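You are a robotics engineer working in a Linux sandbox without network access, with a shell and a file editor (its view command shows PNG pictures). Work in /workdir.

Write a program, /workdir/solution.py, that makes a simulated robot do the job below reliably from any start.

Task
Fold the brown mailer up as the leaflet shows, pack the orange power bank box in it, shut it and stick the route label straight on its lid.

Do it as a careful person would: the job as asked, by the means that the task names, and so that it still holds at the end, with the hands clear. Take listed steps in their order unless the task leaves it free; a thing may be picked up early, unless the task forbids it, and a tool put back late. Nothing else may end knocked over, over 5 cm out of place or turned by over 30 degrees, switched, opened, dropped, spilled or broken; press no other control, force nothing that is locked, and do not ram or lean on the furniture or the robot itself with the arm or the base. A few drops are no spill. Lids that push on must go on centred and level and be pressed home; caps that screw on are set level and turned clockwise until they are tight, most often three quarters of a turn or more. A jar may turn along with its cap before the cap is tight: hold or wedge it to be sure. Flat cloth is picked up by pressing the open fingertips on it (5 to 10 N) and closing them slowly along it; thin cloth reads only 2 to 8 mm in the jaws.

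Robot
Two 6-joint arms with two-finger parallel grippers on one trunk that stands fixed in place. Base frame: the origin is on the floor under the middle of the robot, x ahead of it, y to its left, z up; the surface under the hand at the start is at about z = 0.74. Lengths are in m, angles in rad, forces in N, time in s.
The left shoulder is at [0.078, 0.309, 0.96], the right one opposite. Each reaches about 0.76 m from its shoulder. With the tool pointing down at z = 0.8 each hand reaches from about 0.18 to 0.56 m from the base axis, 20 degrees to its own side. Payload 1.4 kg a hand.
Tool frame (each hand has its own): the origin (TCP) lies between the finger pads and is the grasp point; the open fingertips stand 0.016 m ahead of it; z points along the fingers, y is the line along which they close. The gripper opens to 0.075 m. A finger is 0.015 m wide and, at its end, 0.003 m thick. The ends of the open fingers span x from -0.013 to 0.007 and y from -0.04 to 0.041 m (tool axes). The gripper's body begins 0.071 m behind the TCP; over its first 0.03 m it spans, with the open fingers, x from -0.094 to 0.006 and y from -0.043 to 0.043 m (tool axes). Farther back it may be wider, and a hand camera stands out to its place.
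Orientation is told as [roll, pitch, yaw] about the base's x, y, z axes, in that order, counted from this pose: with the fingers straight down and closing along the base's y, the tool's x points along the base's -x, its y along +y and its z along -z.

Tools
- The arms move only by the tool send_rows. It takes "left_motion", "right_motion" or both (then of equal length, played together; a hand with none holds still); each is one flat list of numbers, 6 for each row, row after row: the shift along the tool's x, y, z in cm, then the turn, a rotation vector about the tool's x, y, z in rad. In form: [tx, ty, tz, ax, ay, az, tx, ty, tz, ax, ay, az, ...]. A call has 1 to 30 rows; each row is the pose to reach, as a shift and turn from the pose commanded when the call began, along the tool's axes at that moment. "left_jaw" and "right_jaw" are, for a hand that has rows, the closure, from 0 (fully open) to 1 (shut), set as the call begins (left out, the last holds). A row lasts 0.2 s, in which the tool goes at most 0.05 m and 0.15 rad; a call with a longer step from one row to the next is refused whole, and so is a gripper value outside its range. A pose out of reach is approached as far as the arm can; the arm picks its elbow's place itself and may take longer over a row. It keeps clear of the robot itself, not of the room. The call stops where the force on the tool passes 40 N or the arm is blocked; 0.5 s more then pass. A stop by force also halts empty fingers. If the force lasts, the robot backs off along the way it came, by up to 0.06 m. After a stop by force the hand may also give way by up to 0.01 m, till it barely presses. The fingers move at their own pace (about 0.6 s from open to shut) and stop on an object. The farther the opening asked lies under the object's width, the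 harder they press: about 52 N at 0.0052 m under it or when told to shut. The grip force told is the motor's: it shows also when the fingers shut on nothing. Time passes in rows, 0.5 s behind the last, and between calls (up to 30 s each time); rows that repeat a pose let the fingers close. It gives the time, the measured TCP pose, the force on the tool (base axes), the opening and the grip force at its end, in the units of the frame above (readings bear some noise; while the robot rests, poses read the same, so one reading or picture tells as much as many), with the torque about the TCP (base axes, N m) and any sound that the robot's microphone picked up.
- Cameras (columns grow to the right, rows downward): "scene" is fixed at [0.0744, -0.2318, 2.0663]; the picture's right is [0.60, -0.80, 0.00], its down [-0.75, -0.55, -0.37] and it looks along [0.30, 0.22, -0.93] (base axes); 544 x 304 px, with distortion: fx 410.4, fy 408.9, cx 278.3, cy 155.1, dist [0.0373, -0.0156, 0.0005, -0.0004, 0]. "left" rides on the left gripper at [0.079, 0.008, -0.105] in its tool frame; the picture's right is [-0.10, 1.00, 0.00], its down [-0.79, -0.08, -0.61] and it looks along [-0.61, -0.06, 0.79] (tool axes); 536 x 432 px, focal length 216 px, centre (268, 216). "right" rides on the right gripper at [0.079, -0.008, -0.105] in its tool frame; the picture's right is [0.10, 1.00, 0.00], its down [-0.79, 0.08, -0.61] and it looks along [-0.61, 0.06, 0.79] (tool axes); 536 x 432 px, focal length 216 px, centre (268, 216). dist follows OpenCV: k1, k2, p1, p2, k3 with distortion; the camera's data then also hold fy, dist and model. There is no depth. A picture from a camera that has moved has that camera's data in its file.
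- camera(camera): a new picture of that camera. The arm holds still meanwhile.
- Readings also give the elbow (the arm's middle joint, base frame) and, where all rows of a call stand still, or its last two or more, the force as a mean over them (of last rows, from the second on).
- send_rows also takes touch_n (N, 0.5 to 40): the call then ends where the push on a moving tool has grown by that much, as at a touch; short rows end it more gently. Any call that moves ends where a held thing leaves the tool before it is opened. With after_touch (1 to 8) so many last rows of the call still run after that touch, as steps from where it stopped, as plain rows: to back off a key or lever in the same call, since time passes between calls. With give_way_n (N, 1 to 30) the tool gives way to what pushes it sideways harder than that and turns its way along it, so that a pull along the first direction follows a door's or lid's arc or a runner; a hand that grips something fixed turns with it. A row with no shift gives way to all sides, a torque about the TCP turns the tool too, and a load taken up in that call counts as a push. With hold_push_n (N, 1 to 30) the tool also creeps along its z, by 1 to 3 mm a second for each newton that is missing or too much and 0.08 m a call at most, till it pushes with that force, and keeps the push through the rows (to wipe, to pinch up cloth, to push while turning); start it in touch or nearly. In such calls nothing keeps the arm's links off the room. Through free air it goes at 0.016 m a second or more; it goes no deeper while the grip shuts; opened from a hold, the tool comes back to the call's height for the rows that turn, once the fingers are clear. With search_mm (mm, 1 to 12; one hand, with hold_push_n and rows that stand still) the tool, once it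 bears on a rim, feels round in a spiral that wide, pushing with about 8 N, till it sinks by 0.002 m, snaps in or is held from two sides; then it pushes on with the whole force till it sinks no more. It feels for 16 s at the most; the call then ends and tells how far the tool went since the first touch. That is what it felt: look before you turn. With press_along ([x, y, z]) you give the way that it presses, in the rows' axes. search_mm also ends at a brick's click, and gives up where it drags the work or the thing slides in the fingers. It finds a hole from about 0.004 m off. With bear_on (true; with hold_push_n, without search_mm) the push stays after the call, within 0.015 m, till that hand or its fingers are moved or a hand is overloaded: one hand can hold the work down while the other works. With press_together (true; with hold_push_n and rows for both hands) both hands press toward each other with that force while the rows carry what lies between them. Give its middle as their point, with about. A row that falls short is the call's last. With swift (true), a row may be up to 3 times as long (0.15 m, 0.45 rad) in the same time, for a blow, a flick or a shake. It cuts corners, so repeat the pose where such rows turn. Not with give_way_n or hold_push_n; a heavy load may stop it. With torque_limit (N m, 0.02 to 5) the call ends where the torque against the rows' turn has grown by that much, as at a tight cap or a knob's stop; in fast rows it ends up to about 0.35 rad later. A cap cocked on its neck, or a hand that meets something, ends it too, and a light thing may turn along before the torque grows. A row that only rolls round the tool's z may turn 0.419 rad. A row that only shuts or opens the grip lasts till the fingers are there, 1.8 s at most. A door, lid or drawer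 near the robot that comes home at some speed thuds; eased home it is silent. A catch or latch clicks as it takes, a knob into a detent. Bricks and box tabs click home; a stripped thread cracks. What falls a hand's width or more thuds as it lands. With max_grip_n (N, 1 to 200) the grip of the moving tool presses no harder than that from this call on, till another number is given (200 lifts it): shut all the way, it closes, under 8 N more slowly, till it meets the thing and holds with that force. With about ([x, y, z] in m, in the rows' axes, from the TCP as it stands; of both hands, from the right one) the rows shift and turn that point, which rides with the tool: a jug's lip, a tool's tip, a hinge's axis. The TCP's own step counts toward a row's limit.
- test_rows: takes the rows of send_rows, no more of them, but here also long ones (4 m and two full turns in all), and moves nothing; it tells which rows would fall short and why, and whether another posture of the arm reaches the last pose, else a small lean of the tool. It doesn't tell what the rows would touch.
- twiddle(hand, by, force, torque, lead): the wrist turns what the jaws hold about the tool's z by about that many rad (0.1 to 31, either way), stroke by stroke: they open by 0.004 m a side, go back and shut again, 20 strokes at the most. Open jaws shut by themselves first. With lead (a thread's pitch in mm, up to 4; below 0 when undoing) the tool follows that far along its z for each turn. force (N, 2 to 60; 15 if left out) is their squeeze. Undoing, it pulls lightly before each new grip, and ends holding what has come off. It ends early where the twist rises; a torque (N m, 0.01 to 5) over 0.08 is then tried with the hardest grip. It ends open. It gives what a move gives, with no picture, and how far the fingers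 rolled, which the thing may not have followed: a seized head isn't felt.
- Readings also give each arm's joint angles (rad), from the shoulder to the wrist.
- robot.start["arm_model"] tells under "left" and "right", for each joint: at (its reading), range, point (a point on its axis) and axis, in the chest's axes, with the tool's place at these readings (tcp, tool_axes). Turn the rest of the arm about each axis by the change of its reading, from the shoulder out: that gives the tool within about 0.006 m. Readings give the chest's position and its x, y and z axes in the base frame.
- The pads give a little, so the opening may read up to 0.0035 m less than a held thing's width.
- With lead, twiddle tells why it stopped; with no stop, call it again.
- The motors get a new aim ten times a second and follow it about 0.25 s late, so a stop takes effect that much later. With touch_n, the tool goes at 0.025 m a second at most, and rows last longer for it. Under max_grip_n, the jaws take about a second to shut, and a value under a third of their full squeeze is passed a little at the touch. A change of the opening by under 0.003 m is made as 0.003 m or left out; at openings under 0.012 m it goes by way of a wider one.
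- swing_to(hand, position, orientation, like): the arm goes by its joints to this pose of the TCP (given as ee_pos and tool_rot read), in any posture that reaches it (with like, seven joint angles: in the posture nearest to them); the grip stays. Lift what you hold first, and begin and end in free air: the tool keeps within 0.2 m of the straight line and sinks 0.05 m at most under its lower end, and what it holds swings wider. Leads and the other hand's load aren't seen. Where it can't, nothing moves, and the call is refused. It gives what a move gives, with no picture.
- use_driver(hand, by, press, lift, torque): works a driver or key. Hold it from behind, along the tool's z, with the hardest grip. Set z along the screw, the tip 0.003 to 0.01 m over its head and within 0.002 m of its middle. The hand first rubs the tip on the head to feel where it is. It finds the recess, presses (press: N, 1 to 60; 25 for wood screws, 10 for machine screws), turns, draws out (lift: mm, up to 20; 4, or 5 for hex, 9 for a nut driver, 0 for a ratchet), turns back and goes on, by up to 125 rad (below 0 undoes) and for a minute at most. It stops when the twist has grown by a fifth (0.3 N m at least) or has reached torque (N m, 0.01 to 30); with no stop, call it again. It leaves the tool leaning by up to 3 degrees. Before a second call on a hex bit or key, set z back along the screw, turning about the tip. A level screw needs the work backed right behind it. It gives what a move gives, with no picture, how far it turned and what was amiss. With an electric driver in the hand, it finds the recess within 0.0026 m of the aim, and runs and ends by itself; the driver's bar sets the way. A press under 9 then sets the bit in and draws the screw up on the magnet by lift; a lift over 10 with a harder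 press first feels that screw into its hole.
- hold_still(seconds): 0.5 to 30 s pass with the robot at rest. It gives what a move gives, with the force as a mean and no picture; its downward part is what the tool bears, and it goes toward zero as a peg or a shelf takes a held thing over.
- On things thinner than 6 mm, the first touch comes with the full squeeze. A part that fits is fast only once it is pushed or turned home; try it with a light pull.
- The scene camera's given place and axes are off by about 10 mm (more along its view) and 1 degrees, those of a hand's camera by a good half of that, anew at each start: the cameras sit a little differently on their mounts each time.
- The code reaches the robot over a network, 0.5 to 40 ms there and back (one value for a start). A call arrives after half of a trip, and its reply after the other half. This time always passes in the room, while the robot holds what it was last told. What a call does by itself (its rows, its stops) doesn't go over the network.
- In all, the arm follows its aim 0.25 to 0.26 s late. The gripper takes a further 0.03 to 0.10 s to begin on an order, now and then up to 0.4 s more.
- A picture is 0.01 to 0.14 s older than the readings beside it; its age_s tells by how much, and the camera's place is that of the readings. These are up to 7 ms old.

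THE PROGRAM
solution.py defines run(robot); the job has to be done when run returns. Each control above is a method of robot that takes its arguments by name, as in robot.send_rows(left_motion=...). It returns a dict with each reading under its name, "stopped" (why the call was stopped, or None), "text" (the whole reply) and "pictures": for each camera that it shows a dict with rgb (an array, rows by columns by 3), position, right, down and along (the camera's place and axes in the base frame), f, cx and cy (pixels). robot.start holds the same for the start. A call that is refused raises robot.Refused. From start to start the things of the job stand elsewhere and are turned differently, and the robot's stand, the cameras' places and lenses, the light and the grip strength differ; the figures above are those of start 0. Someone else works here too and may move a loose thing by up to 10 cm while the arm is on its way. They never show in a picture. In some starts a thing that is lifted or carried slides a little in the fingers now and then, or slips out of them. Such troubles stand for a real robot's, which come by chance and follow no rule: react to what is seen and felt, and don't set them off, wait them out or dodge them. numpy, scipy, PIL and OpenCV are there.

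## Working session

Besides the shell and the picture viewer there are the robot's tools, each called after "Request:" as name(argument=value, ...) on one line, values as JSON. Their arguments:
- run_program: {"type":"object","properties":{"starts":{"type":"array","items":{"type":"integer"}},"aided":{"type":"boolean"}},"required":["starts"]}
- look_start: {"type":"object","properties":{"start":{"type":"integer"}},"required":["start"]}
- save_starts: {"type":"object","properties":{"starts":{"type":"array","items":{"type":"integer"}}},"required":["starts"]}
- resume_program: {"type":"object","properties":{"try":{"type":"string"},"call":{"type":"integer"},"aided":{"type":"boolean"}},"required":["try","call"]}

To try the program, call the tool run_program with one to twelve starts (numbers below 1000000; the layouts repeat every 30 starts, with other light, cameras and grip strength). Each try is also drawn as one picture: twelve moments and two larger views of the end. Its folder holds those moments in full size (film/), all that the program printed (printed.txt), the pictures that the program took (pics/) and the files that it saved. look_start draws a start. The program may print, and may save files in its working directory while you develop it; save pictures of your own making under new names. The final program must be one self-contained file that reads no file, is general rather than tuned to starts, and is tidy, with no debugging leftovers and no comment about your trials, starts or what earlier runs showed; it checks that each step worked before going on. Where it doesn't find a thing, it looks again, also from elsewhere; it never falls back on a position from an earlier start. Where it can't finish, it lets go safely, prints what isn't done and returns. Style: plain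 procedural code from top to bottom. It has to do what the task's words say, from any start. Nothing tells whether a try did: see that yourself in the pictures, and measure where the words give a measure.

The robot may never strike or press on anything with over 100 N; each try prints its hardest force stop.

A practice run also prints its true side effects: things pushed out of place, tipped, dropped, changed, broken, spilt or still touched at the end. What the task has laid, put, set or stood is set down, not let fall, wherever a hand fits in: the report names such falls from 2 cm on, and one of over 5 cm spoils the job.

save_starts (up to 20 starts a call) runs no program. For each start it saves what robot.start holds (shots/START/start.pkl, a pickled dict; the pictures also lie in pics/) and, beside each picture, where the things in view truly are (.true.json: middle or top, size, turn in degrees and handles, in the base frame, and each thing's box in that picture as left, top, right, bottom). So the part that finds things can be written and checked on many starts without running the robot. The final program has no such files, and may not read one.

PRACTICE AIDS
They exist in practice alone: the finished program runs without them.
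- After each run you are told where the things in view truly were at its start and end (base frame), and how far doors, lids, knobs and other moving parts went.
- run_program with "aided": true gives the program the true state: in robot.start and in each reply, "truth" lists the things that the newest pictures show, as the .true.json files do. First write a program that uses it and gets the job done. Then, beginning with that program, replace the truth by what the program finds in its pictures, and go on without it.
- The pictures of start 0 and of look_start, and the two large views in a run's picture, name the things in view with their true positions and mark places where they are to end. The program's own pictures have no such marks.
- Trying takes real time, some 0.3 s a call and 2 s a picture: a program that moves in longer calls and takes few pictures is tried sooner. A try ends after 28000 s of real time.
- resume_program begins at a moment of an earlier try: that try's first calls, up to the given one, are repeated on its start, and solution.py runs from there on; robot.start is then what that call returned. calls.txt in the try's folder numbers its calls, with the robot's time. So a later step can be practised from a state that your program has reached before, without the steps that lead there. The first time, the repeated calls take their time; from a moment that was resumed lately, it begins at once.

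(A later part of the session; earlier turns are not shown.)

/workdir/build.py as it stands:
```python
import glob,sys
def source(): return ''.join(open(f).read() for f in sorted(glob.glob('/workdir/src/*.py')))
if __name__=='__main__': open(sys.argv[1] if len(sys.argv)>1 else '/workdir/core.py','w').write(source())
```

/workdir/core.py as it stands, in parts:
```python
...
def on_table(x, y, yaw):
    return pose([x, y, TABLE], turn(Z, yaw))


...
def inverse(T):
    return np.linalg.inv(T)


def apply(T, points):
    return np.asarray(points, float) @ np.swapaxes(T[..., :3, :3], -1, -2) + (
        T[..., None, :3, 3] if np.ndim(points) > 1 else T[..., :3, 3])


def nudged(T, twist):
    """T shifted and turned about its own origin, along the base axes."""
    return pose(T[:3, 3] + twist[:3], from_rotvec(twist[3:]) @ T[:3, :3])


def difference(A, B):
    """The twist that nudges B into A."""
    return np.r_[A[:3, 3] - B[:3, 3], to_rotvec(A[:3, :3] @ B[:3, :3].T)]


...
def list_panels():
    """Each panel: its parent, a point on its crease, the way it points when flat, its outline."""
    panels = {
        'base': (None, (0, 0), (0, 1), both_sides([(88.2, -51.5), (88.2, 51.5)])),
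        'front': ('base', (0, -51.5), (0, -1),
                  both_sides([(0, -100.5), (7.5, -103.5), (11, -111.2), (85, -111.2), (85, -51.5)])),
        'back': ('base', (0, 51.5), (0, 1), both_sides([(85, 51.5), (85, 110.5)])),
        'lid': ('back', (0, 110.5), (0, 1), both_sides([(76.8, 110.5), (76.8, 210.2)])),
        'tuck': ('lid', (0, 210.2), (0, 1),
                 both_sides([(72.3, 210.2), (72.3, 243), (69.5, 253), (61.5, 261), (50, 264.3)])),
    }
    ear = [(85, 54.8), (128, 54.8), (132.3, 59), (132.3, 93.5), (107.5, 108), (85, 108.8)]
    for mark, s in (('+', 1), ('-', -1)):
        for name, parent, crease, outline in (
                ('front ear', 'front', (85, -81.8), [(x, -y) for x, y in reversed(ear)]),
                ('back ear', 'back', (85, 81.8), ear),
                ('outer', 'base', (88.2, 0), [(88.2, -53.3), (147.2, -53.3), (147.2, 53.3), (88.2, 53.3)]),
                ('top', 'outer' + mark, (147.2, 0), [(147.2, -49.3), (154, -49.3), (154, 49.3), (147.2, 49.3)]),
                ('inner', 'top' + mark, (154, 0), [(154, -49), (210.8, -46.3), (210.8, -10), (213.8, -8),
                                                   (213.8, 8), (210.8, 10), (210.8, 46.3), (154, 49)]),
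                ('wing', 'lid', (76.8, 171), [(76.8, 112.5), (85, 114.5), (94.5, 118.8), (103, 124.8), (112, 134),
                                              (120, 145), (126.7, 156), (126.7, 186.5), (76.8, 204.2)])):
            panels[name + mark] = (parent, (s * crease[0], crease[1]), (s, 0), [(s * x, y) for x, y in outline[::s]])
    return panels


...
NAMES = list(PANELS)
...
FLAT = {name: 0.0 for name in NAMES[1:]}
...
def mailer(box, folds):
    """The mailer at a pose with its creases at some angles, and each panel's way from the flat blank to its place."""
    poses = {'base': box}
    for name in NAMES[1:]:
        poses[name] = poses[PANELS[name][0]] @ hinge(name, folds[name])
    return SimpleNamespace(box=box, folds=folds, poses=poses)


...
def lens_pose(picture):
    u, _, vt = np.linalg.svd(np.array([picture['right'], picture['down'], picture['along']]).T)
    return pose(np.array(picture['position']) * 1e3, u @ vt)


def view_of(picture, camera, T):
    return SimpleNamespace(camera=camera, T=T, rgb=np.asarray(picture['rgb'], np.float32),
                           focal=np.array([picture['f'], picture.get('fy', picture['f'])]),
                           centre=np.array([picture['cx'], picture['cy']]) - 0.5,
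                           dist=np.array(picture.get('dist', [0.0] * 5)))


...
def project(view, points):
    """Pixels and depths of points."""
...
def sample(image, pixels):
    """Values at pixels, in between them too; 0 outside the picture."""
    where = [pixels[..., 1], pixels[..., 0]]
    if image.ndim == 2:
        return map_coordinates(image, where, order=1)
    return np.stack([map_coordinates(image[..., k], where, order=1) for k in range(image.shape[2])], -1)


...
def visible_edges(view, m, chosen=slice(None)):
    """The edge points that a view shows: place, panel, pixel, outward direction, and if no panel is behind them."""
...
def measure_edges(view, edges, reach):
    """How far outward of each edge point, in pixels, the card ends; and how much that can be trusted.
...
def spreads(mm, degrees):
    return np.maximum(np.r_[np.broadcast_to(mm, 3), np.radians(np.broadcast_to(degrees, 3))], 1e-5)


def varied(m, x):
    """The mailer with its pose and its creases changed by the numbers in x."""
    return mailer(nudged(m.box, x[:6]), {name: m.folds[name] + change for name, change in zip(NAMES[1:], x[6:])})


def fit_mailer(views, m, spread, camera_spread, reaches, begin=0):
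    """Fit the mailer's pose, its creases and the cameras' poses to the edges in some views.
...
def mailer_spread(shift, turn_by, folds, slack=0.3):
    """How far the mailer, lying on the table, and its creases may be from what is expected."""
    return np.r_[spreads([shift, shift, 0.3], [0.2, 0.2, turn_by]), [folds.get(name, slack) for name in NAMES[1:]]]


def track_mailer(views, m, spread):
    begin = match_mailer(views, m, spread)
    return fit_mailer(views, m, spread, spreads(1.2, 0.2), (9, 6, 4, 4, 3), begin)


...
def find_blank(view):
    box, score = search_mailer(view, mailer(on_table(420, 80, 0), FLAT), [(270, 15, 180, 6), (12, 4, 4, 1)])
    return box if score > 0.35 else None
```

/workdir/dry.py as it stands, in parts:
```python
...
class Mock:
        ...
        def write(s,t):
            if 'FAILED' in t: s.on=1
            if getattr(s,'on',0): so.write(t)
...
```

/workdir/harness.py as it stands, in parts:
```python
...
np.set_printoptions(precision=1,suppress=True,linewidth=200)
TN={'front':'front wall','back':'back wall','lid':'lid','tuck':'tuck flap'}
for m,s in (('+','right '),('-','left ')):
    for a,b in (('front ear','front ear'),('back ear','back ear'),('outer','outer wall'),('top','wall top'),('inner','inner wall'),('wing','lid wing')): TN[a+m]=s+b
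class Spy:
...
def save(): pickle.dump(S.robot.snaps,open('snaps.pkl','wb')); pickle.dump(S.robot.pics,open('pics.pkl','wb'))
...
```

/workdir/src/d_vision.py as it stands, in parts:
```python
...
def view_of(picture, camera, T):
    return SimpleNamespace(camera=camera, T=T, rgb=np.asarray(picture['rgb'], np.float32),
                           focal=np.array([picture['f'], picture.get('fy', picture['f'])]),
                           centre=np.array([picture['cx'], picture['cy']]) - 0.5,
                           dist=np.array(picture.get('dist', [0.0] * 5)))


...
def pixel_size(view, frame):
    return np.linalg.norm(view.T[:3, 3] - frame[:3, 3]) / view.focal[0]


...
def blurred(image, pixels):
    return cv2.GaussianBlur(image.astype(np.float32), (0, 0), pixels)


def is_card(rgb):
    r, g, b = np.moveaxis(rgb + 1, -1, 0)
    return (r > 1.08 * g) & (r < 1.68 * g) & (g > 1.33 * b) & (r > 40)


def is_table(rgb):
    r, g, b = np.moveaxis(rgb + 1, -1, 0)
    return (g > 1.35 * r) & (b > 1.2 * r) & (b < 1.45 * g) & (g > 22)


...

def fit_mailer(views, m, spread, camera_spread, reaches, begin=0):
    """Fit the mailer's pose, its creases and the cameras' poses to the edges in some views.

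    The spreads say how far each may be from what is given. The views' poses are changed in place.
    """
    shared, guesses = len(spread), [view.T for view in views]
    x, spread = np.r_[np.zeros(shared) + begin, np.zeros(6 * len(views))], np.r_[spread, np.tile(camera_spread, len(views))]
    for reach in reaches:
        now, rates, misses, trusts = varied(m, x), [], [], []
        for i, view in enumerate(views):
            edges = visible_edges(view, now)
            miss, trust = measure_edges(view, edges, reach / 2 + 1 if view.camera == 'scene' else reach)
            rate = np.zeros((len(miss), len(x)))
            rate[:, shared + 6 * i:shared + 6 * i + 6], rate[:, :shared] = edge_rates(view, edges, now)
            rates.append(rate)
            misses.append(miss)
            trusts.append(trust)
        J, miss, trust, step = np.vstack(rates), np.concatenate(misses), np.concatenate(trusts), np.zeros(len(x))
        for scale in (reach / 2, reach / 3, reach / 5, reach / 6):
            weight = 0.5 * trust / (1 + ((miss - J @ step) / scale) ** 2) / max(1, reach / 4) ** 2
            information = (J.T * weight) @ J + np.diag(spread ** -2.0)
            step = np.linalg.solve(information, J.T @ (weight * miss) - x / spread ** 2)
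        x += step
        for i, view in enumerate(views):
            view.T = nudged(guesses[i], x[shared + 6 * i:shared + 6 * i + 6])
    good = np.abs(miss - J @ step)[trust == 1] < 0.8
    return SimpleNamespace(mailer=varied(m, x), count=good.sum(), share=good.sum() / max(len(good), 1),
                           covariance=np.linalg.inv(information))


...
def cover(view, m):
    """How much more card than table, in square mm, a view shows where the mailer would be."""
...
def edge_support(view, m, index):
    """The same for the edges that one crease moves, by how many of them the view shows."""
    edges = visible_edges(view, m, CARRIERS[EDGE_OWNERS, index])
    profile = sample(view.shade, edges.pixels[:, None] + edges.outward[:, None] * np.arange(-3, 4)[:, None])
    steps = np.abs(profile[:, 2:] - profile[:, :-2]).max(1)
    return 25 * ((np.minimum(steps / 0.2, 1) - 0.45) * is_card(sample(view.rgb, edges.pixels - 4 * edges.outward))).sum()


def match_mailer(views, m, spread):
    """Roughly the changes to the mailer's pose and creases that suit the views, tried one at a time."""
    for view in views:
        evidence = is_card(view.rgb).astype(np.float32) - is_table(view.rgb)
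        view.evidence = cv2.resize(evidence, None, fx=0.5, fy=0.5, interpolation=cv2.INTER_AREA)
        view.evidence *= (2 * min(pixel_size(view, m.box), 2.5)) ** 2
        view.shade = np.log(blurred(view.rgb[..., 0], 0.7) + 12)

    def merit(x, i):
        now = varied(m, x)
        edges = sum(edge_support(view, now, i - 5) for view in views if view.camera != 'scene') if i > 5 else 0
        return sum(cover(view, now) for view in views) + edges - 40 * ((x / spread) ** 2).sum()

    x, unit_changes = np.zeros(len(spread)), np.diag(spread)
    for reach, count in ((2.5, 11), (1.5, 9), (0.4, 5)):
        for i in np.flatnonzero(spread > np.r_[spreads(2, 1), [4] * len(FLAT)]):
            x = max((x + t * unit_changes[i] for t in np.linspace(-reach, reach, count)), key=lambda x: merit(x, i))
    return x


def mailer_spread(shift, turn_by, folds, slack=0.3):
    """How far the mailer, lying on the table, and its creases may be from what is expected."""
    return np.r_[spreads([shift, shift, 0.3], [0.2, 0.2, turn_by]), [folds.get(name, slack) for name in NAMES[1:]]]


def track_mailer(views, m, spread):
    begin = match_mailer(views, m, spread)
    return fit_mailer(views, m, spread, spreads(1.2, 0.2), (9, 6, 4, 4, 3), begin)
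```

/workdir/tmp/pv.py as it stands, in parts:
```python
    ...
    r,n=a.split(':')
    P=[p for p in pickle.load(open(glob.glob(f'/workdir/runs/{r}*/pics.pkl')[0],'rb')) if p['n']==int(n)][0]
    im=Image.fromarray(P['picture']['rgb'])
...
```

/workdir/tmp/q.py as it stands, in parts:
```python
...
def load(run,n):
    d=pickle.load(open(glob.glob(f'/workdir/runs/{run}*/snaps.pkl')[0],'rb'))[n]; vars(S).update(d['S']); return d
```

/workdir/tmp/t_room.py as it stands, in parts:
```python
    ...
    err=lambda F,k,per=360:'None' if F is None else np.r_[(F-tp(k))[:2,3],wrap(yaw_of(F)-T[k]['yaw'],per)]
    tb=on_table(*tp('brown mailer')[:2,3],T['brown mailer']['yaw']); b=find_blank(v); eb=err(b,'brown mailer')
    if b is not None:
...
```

View /workdir/tmp/a.png

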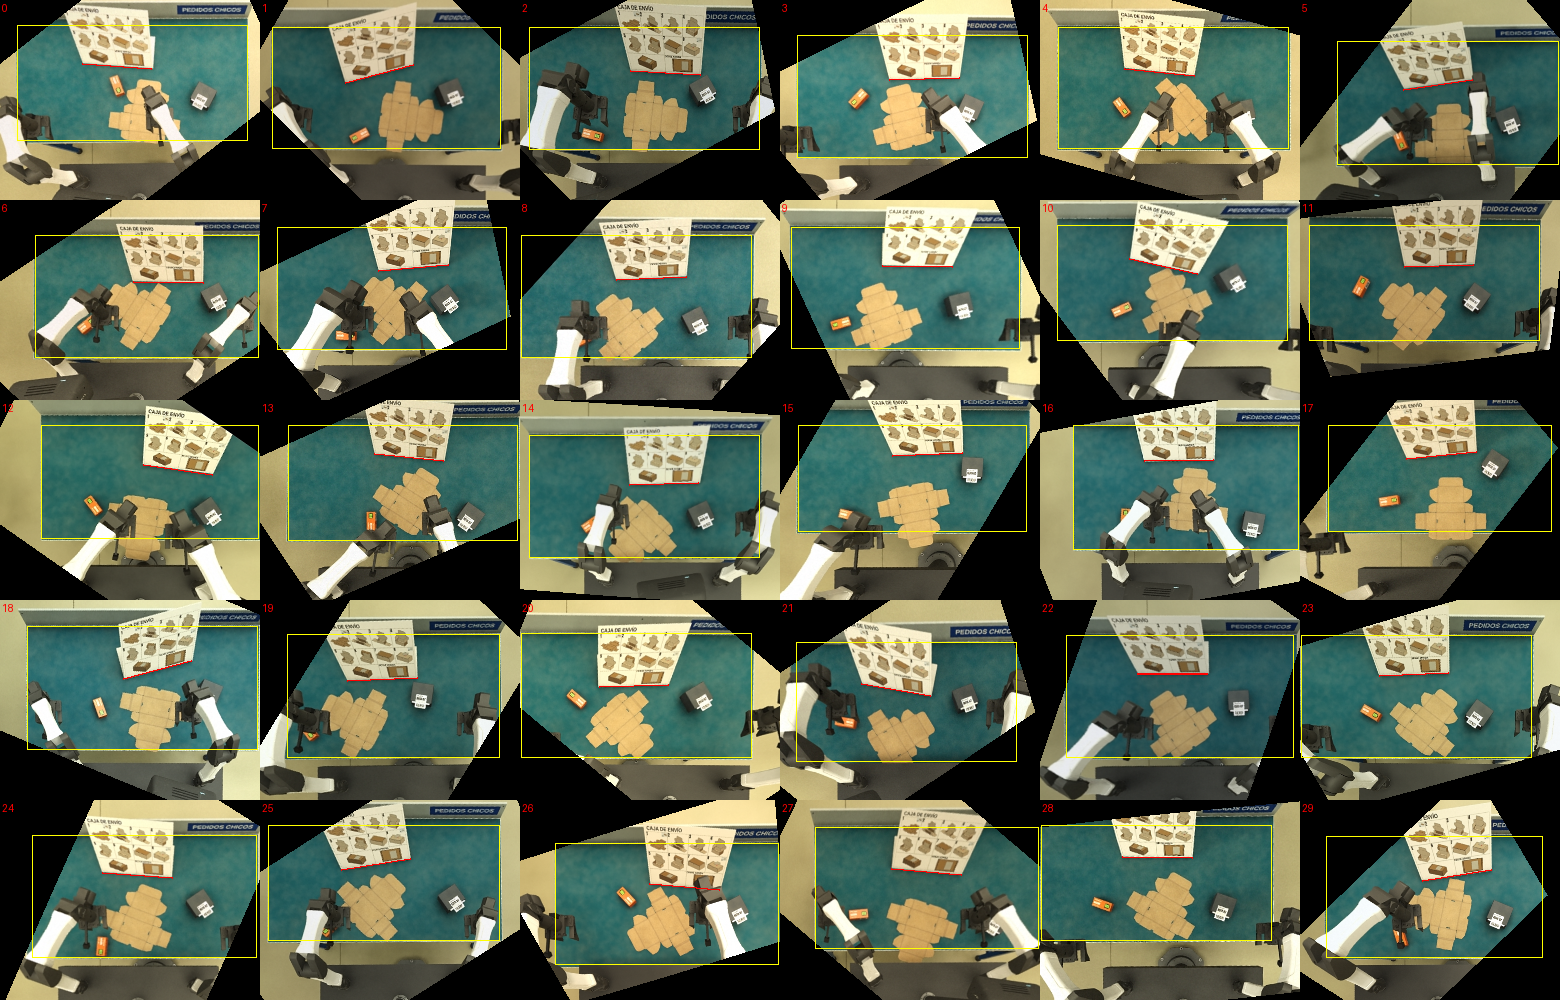

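```bash
cd /workdir; python - <<'E'
import sys; sys.path.insert(0,'/workdir')
from core import *
import pickle
R=pickle.load(open('tmp/rooms.pkl','rb'))
for n in (18,9,4,17,20,1,22):
    st=pickle.load(open(f'/workdir/shots/{n}/start.pkl','rb')); p=st['pictures']['scene']; v=view_of(p,'scene',lens_pose(p)); v.T=R[n]['box']@inverse(find_blank(v))@v.T
    c=lambda T,P:np.median(sample(v.rgb,project(v,apply(T,P))[0]),0).astype(int)
    print(n,c(R[n]['bank'],[[x,y,15] for x in (-48,-10,48) for y in (-19,19)]),c(R[n]['box'],[[x,y,3] for x in (-48,0,48) for y in (-20,20)]))
E
cat > tmp/t_track.py <<'E'
import sys; sys.path.insert(0,'/workdir')
from core import *
import pickle,glob,time
np.set_printoptions(precision=1,suppress=True,linewidth=200)
TN={'front':'front wall','back':'back wall','lid':'lid','tuck':'tuck flap'}
for m,s in (('+','right '),('-','left ')):
    for a,b in (('front ear','front ear'),('back ear','back ear'),('outer','outer wall'),('top','wall top'),('inner','inner wall'),('wing','lid wing')): TN[a+m]=s+b
def tm(T):
    t=T['brown mailer']; return mailer(on_table(*np.array(t['centre'][:2])*1e3,t['yaw']),{k:T.get('brown mailer '+TN[k],{}).get('now',0.) for k in NAMES[1:]})
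L=lambda r:{p['n']:p for p in pickle.load(open(glob.glob(f'/workdir/runs/{r}*/pics.pkl')[0],'rb'))}
p=L('045')[50]; v=view_of(p['picture'],'scene',p['T']); v.T=p['box']@inverse(find_blank(v))@v.T; g=v.T; fit_mailer([v],mailer(p['box'],FLAT),mailer_spread(0,0,{}),spreads(12,1),(6,4,3,3)); SC=v.T
print('bias',difference(p['box'],tm(p['truth']).box)*[1,1,1,57,57,57])
rng=np.random.default_rng(int(sys.argv[1]) if len(sys.argv)>1 else 0)
for r,ns,free in (('046',(87,),'front'),('046',(89,),'front'),('048',(93,95),'front'),('051',(176,),'front tuck'),('057',(143,),'front back lid'),('063',(159,160,161),'front,back,lid,back ear+,back ear-'),('063',(174,),'front back lid'),('063',(204,205,206),'front ear-,back ear-,back,lid'),('065',(217,218,219),'front ear-,back ear-,back,lid'),('065',(228,),'back'),('065',(248,249,250),'outer-,top-,lid'),('066',(266,267),'lid front back'),('066',(286,287,288),'front ear+,back ear+,lid'),('066',(296,),'lid'),('066',(321,),'lid'),('068',(360,),'lid tuck'),('070',(385,387),'lid,tuck,wing+,wing-'),('070',(398,),'lid,tuck,wing-'),('070',(406,407),'lid tuck'),('071',(404,),'lid tuck'),('072',(409,),'lid tuck'),('071',(424,),'lid tuck'),('072',(428,),'lid tuck'),('074',(459,),'lid')):
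    P=L(r); free=free.split(',' if ',' in free else ' '); t=tm(P[ns[-1]]['truth']); out=[]; t0=time.time()
    for k in range(3):
        vs=[view_of(P[n]['picture'],P[n]['camera'],SC if P[n]['camera']=='scene' else P[n]['T']) for n in ns]
        sp=mailer_spread(8,4,{f:12 for f in free},1.5); x=sp*np.clip(rng.normal(size=len(sp))*1.2,-2,2)
        f=track_mailer(vs,varied(t,x),sp); d=difference(f.mailer.box,t.box); sd=np.sqrt(np.diag(f.covariance))
        out.append('%4.1f %4.1f %4.1f ['%(d[0],d[1],d[5]*57)+' '.join('%.0f'%(f.mailer.folds[n]-t.folds[n]) for n in free)+']')
    print(r,''.join(P[n]['camera'][0] for n in ns),ns[0],' | '.join(out),'n',f.count,'sd',sd[[0,1]],np.array([sd[5+NAMES.index(n)] for n in free]),'%.1fs'%((time.time()-t0)/3))
E
python tmp/t_track.py
```

```text
18 [252 211 153] [222 194 127]
9 [251 167  81] [245 202 127]
4 [216 143  79] [236 186 108]
17 [246 162  85] [215 175 102]
20 [252 200 132] [243 201 121]
1 [228 139  81] [188 150  91]
22 [36 37 31] [176 152 101]
bias [-0.1 -0.3  0.   0.   0.   0. ]
046 l 87  2.4  0.0  0.4 [2] |  2.4  0.5  0.3 [1] |  2.2 -0.8  0.6 [4] n 132 sd [1.6 1.6] [2.3] 0.1s
046 s 89  3.1  1.4  0.0 [-0] | -1.5  2.8  0.1 [1] | -1.3 -0.7  0.1 [1] n 257 sd [3.8 3.7] [2.3] 0.1s
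048 ls 93  1.8 26.0  6.2 [-14] | -4.6 -1.1  0.6 [42] | 10.3 32.4 -13.5 [15] n 34 sd [3.3 3.8] [5.] 0.1s
051 s 176 -1.3  3.2  0.2 [16 -9] | -0.6 -1.3  0.0 [20 -9] |  2.0  0.8  0.2 [-8 -1] n 359 sd [3.9 3.7] [2.3 9.3] 0.1s
057 s 143 -1.0  0.4  0.1 [23 6 -7] | -2.9 -3.3  0.2 [-8 6 -7] | -1.0 -0.9  0.4 [12 4 -4] n 191 sd [3.7 3.8] [11.1  4.2  6.7] 0.1s
063 slr 159 -0.9  1.7  0.4 [0 1 0 -1 -1] | -0.8  2.4  0.4 [-1 2 -3 -3 -1] |  1.4  2.4  0.5 [0 -4 -31 10 3] n 274 sd [1.4 1.1] [0.9 1.2 1.9 1.5 1.7] 0.4s
063 s 174  3.7 -4.9  0.5 [-2 4 -6] |  1.2 -3.7  0.5 [-2 3 -3] |  1.0 -0.4  0.6 [-2 3 -3] n 268 sd [3.8 3.5] [1.2 2.  3.2] 0.1s
063 lrs 204 -1.0 -0.4  0.7 [-23 0 1 0] | -1.2 -0.6  0.6 [19 -0 1 0] | -1.1 -0.6  0.6 [-4 0 0 1] n 483 sd [0.9 1. ] [2.4 0.6 0.6 1. ] 0.3s
065 lrs 217 -1.3  1.1  0.7 [11 -22 -0 0] | -1.2  0.9  0.8 [19 -7 -1 1] | -0.9  0.1  0.7 [-12 -6 0 1] n 434 sd [0.9 1.1] [7.8 4.9 0.5 0.7] 0.3s
065 l 228  0.2 -3.0 -0.5 [-1] | -1.4 -1.0 -0.5 [1] |  0.2 -2.2 -0.5 [-1] n 155 sd [1.6 1.6] [0.9] 0.1s
065 lrs 248 -0.6  0.6 -0.2 [0 8 -2] | -0.4  0.8 -0.1 [-0 9 1] | -0.6  0.4 -0.2 [-0 4 0] n 503 sd [0.9 1. ] [0.4 1.5 1.1] 0.3s
066 sl 266  1.5  1.4  0.5 [-5 -1 3] |  2.0  0.3  0.6 [-2 -1 1] |  1.8  1.5  0.5 [-8 -1 4] n 406 sd [1.2 1.2] [1.5 0.6 0.9] 0.2s
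066 rls 286 -0.6 -0.4  0.8 [-1 -0 -1] | -0.3 -0.4  0.7 [-9 -1 2] | -0.4 -0.2  0.7 [11 -0 -0] n 454 sd [0.9 0.9] [2.7 1.2 1.2] 0.3s
066 r 296 -0.3 16.9  0.7 [16] | -2.3  1.6  0.8 [9] | -3.2 -2.0  1.0 [11] n 105 sd [1.5 1.6] [1.5] 0.1s
066 s 321 -3.1 -3.0  0.4 [1] | -4.3 -2.5  0.5 [-1] | -5.3 -4.9  0.4 [-0] n 223 sd [3.8 3.7] [2.] 0.1s
068 s 360 -0.1 -4.4 -0.2 [-4 -3] | -1.1 -2.6 -0.1 [-3 5] |  0.2 -3.0 -0.1 [2 8] n 317 sd [3.7 3.8] [ 2.3 11.4] 0.1s
070 sl 385 -0.8 -0.9  0.7 [3 -0 7 -16] |  0.6 -0.2  0.8 [1 1 10 0] | -0.1  0.6  0.6 [1 2 -16 1] n 571 sd [1.5 1.4] [ 1.   1.  10.   1.2] 0.2s
070 l 398  0.8  1.5  0.7 [-1 22 -0] |  0.9  1.1  0.7 [-1 -3 -4] |  0.3  1.9  0.6 [1 -12 -2] n 230 sd [1.5 1.3] [1.3 3.5 3.6] 0.1s
070 sr 406  1.2 -3.2 -0.2 [0 3] | -0.4 -3.5 -0.2 [1 3] | -0.6 -3.2 -0.3 [4 -8] n 342 sd [1.4 1.7] [1.5 2.3] 0.1s
071 l 404  0.6  0.9  0.3 [-1 -1] | -1.7  1.7  0.8 [3 -5] |  1.0  0.5  0.3 [-0 -2] n 135 sd [2.  1.3] [1.5 1.1] 0.1s
072 r 409 -2.3 -4.5  0.6 [-3 2] | -1.2 -1.0  0.7 [-2 6] | -2.4 -0.9  0.3 [-1 4] n 175 sd [1.5 1.4] [0.5 2.2] 0.1s
071 s 424 -2.4  2.1  0.6 [-11 11] |  1.2 -4.5  0.4 [-12 1] | -2.4 -4.5  0.4 [-2 -2] n 291 sd [3.7 3.8] [2.  6.7] 0.1s
072 s 428  1.4 -0.4  0.2 [-24 11] | -2.2 -1.7  0.2 [-22 11] |  1.0 -0.3 -0.2 [-23 10] n 383 sd [3.7 3.8] [2.6 1.4] 0.1s
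074 l 459  0.3  2.7  0.7 [-22] |  0.4 -2.5  0.6 [-13] |  1.7  4.1  0.9 [-23] n 152 sd [1.6 1.4] [1.1] 0.1s
```

```bash
cd /workdir; cat > tmp/ov.py <<'E'
import sys; sys.path.insert(0,'/workdir')
from core import *
from PIL import Image,ImageDraw
def overlay(v,m,k=1.5,reach=4,tag=''):
    im=Image.fromarray(v.rgb.astype(np.uint8)); e=visible_edges(v,m); miss,tr=measure_edges(v,e,reach)
    if v.camera=='scene':
        c=project(v,m.box[None,:3,3])[0][0].astype(int); o=c-[67,50]; im=im.crop((*o,*(o+[134,100]))); k*=4
    else: o=np.array([0,0]); im=im.crop((0,0,536,400))
    im=im.resize((int(im.width*k),int(im.height*k)),Image.BICUBIC); d=ImageDraw.Draw(im); d.text((2,2),tag,fill=(255,255,0))
    for p,t in zip((e.pixels+.5-o)*k,tr): d.ellipse([p[0]-1,p[1]-1,p[0]+1,p[1]+1],fill=(0,255,0) if t==1 else (255,255,0) if t else (255,0,0))
    return im
def grid(W,c=2,f='/workdir/tmp/a.png'):
    w,h=W[0].size; O=Image.new('RGB',(w*c,h*((len(W)+c-1)//c)))
    for i,a in enumerate(W): O.paste(a,(i%c*w,i//c*h))
    O.save(f)
E
cat > tmp/e5.py <<'E'
import sys; sys.path.insert(0,'/workdir/tmp')
src=open('/workdir/tmp/t_track.py').read(); exec(src[:src.index('rng=')])
from ov import *
W=[]
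for r,n in (('065',217),('065',218),('063',204),('066',286),('066',321),('070',387)):
    p=L(r)[n]; v=view_of(p['picture'],p['camera'],SC if p['camera']=='scene' else p['T']); W.append(overlay(v,tm(p['truth']),1,tag=f'{r}:{n}'))
grid(W,3)
E
python tmp/e5.py
```

```text
bias [-0.1 -0.3  0.   0.   0.   0. ]
```

View /workdir/tmp/a.png

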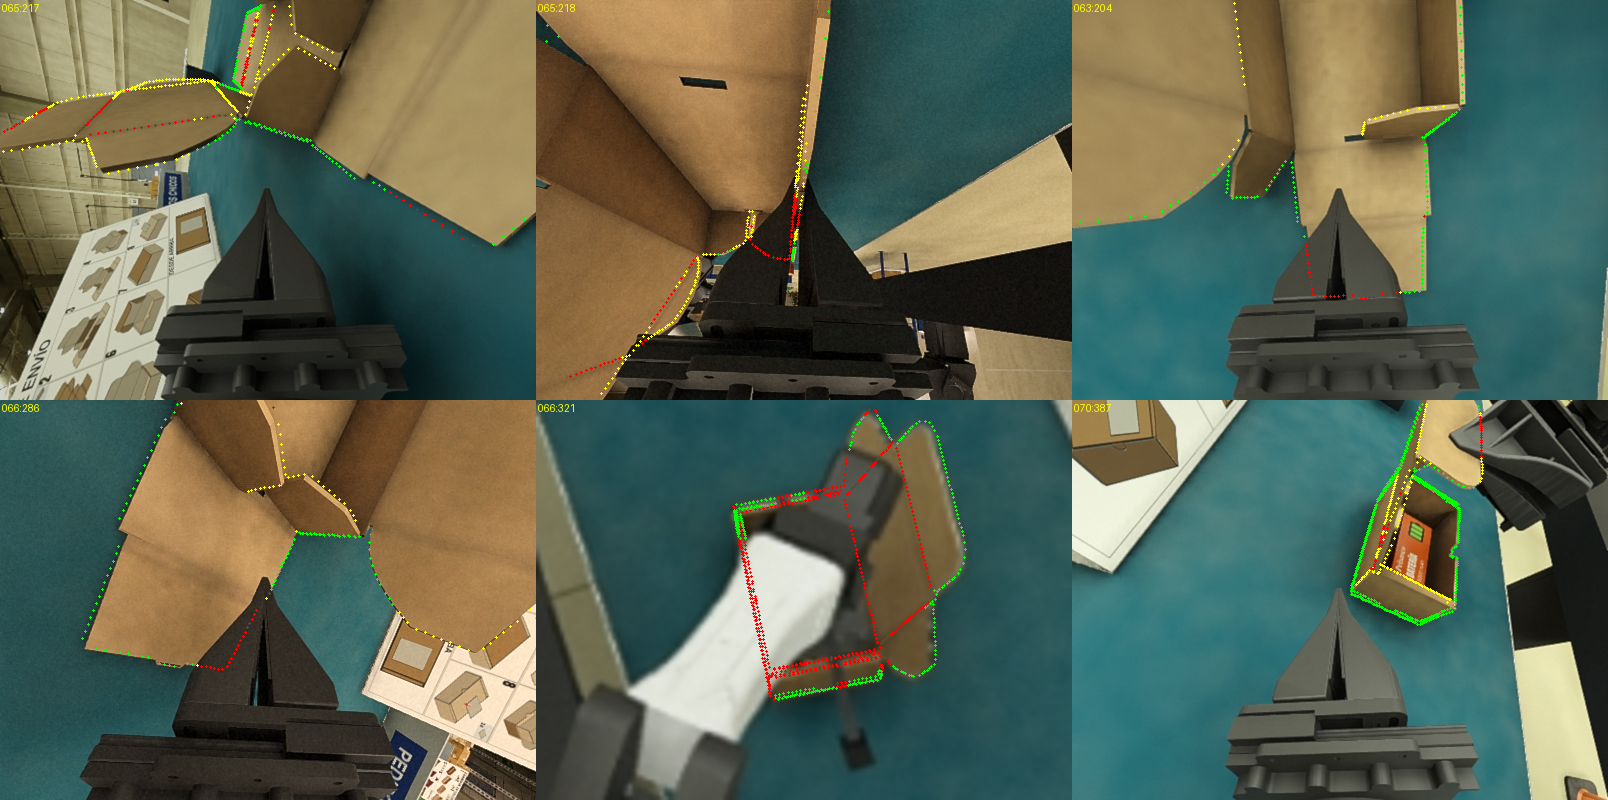

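```bash
cd /workdir; python - <<'E'
def sub(f,a,b):
    s=open(f).read(); assert a in s,(f,a); open(f,'w').write(s.replace(a,b))
f='src/d_vision.py'
sub(f,"camera=camera, T=T, rgb","camera=camera, T=T, guess=T, rgb")
sub(f,'''def fit_mailer(views, m, spread, camera_spread, reaches, begin=0):''','''def fit_mailer(views, m, spread, camera_spreads, reaches, begin=0):''')
sub(f,'''    shared, guesses = len(spread), [view.T for view in views]
    x, spread = np.r_[np.zeros(shared) + begin, np.zeros(6 * len(views))], np.r_[spread, np.tile(camera_spread, len(views))]
''','''    shared, spread = len(spread), np.hstack([spread, *camera_spreads])
    x = np.hstack([np.zeros(shared) + begin] + [difference(view.T, view.guess) for view in views])
''')
sub(f,"nudged(guesses[i], x","nudged(view.guess, x")
sub(f,"return SimpleNamespace(mailer=varied(m, x), count","return SimpleNamespace(mailer=varied(m, x), changes=x[:shared], count")
s=open(f).read(); s=s[:s.index('def match_mailer')]+'''def mailer_spread(shift, turn_by, folds, slack=0.3):
    """How far the mailer, lying on the table, and its creases may be from what is expected."""
    return np.r_[spreads([shift, shift, 0.3], [0.2, 0.2, turn_by]), [folds.get(name, slack) for name in NAMES[1:]]]


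def track_mailer(views, m, spread):
    """Find the mailer near where it is expected: first roughly, a number at a time, then by its edges."""
    for view in views:
        evidence = is_card(view.rgb).astype(np.float32) - is_table(view.rgb)
        view.evidence = cv2.resize(evidence, None, fx=0.5, fy=0.5, interpolation=cv2.INTER_AREA)
        view.evidence *= (2 * min(pixel_size(view, m.box), 2.5)) ** 2
        view.shade = np.log(blurred(view.rgb[..., 0], 0.7) + 12)

    def scan(x, i, reach, count, close_views=()):
        def merit(x):
            now = varied(m, x)
            return (sum(cover(view, now) for view in views) - 30 * ((x / spread) ** 2).sum()
                    + sum(edge_support(view, now, i - 5) for view in close_views))
        return max((x + t * np.diag(spread)[i] for t in np.linspace(-reach, reach, count)), key=merit)

    x, loose = np.zeros(len(spread)), np.flatnonzero(spread > np.r_[spreads(2, 1), [4] * len(FLAT)])
    cameras = [spreads(1, 0.04) if view.camera == 'scene' else spreads(1.3, 0.3) for view in views]
    for reach, count in ((2.5, 11), (1.5, 9), (1, 9), (0.4, 5)):
        for i in loose:
            x = scan(x, i, reach, count)
    x = fit_mailer(views, m, spread, cameras, (12, 9, 6, 5), x).changes
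    for i in loose[loose > 5]:
        x = scan(x, i, 3, 25, [view for view in views if view.camera != 'scene'])
    return fit_mailer(views, m, spread, cameras, (4, 4, 3), x)


'''
open(f,'w').write(s)
sub('tmp/t_track.py',"v.T=p['box']@inverse(find_blank(v))@v.T; g=v.T; fit_mailer([v],mailer(p['box'],FLAT),mailer_spread(0,0,{}),spreads(12,1),(6,4,3,3))","v.T=p['box']@inverse(find_blank(v))@v.T; fit_mailer([v],mailer(p['box'],FLAT),mailer_spread(0,0,{}),[spreads(10,1)],(6,4,3,3,3))")
E
python build.py; python tmp/t_track.py
```

```text
bias [-0.1 -0.3  0.   0.   0.   0. ]
046 l 87  2.7  0.5  0.3 [1] |  2.4  0.5  0.3 [1] |  2.3 -0.5  0.5 [3] n 136 sd [1.7 1.8] [2.4] 0.1s
046 s 89  0.2 -0.1 -0.0 [1] | -0.6 -0.4  0.0 [2] | -0.7 -0.9  0.1 [2] n 258 sd [1.5 1.5] [2.3] 0.1s
048 ls 93 -4.9 19.8  9.8 [23] |  1.3 -0.6  0.4 [41] |  7.1 32.9 -11.0 [13] n 29 sd [2.4 3.5] [5.2] 0.2s
051 s 176 -0.6  1.7 -0.0 [16 -9] | -0.6  1.2 -0.1 [21 -9] |  0.1  1.5  0.0 [-7 -1] n 356 sd [1.6 1.4] [2.1 9.2] 0.1s
057 s 143 -0.3  0.0 -0.1 [23 5 -7] | -0.6 -0.7  0.1 [-7 5 -7] | -0.3 -0.8  0.3 [12 3 -4] n 192 sd [1.6 1.5] [11.1  4.1  6.6] 0.1s
063 slr 159 -1.5  0.2  0.3 [1 1 -0 -1 -1] | -1.2  0.9  0.3 [-0 2 -3 -3 -1] | -1.0  1.1  0.3 [-0 1 -2 -2 -1] n 415 sd [0.9 1. ] [0.7 0.7 1.2 2.7 1.2] 0.6s
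063 s 174  0.8 -1.3  0.5 [-2 3 -5] | -0.1 -1.2  0.5 [-2 2 -2] | -0.3 -0.6  0.7 [-2 2 -2] n 268 sd [1.5 1.5] [1.2 2.1 3.2] 0.1s
063 lrs 204 -1.1 -0.4  0.7 [-6 0 0 0] | -1.2 -0.7  0.6 [1 -0 1 1] | -1.1 -0.6  0.6 [0 0 0 1] n 495 sd [0.9 0.9] [1.5 0.7 0.6 1. ] 0.5s
065 lrs 217 -1.3  0.7  0.7 [11 -22 0 -0] | -1.2  0.5  0.7 [19 -7 -0 1] | -1.0  0.3  0.6 [-8 -6 0 1] n 431 sd [0.8 0.9] [4.7 5.2 0.5 0.7] 0.5s
065 l 228  0.4 -3.0 -0.5 [-1] | -1.8 -1.1 -0.6 [1] |  0.5 -2.1 -0.4 [-1] n 155 sd [2.  1.7] [0.9] 0.1s
065 lrs 248 -0.4  0.0 -0.3 [0 8 -2] | -0.3  0.2 -0.1 [-0 9 0] | -0.5  0.3 -0.2 [0 3 0] n 489 sd [0.9 0.9] [0.4 1.6 1.1] 0.4s
066 sl 266  0.5  0.8  0.4 [-5 -1 3] |  0.7  0.2  0.4 [-2 -1 1] |  0.8  1.1  0.3 [-7 -1 4] n 403 sd [1.  1.1] [1.6 0.6 1. ] 0.3s
066 rls 286 -1.1 -0.5  0.8 [-1 0 -1] | -0.9 -0.5  0.6 [-3 -1 2] | -0.9 -0.2  0.7 [-1 -0 -0] n 450 sd [0.8 0.9] [1.8 1.2 1.2] 0.4s
066 r 296 -2.8  0.7  1.1 [7] | -2.7  1.3  0.9 [9] | -2.2 -1.5  0.8 [6] n 130 sd [1.9 1.7] [1.4] 0.1s
066 s 321 -3.0 -1.2  0.6 [1] | -2.8 -1.6  0.6 [-1] | -3.1 -1.8  0.5 [-0] n 223 sd [1.6 1.5] [2.] 0.1s
068 s 360 -0.3 -1.0 -0.2 [-4 -3] | -0.6 -0.4 -0.2 [-4 5] | -0.3 -0.9 -0.1 [2 8] n 318 sd [1.4 1.5] [ 2.3 11.5] 0.1s
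070 sl 385 -1.8 -1.0  0.6 [2 0 8 1] | -0.5 -0.5  0.8 [1 1 10 0] | -1.2  0.3  0.6 [1 1 -9 1] n 573 sd [1.3 1.1] [1.  0.9 8.6 1.2] 0.3s
070 l 398  0.9  1.7  0.7 [-1 3 -0] |  1.0  1.3  0.8 [-1 1 -4] |  0.5  2.4  0.6 [1 1 -2] n 230 sd [1.9 1.5] [1.3 2.  3.2] 0.2s
070 sr 406  1.0 -1.4 -0.2 [0 -2] | -0.2 -1.4 -0.2 [1 -8] | -0.5 -0.7 -0.3 [4 -16] n 339 sd [1.1 1.3] [1.5 2.8] 0.2s
071 l 404  0.4  1.0  0.3 [-1 -1] | -0.9  1.8  0.7 [2 -5] |  1.3  0.5  0.3 [-0 -2] n 148 sd [2.2 1.4] [1.5 1.1] 0.1s
072 r 409 -2.3 -4.0  0.1 [-1 1] | -2.1 -5.1  0.2 [-2 4] | -2.6 -1.2  0.4 [-1 5] n 175 sd [1.9 1.6] [0.5 2.2] 0.1s
071 s 424 -0.7 -0.3  0.6 [-12 11] |  0.3 -1.6  0.5 [-13 -0] | -0.8 -1.1  0.6 [-12 9] n 313 sd [1.4 1.5] [1.6 9.8] 0.1s
072 s 428  0.4 -0.2  0.2 [-25 11] |  0.0 -0.1  0.1 [-21 11] |  0.4  0.4 -0.1 [-22 10] n 373 sd [1.4 1.5] [2.6 1.4] 0.1s
074 l 459  1.1 -2.6  0.4 [-14] |  0.2 -2.2  0.6 [-13] |  1.6  4.5  0.9 [-22] n 164 sd [1.8 1.7] [1.2] 0.1s
```

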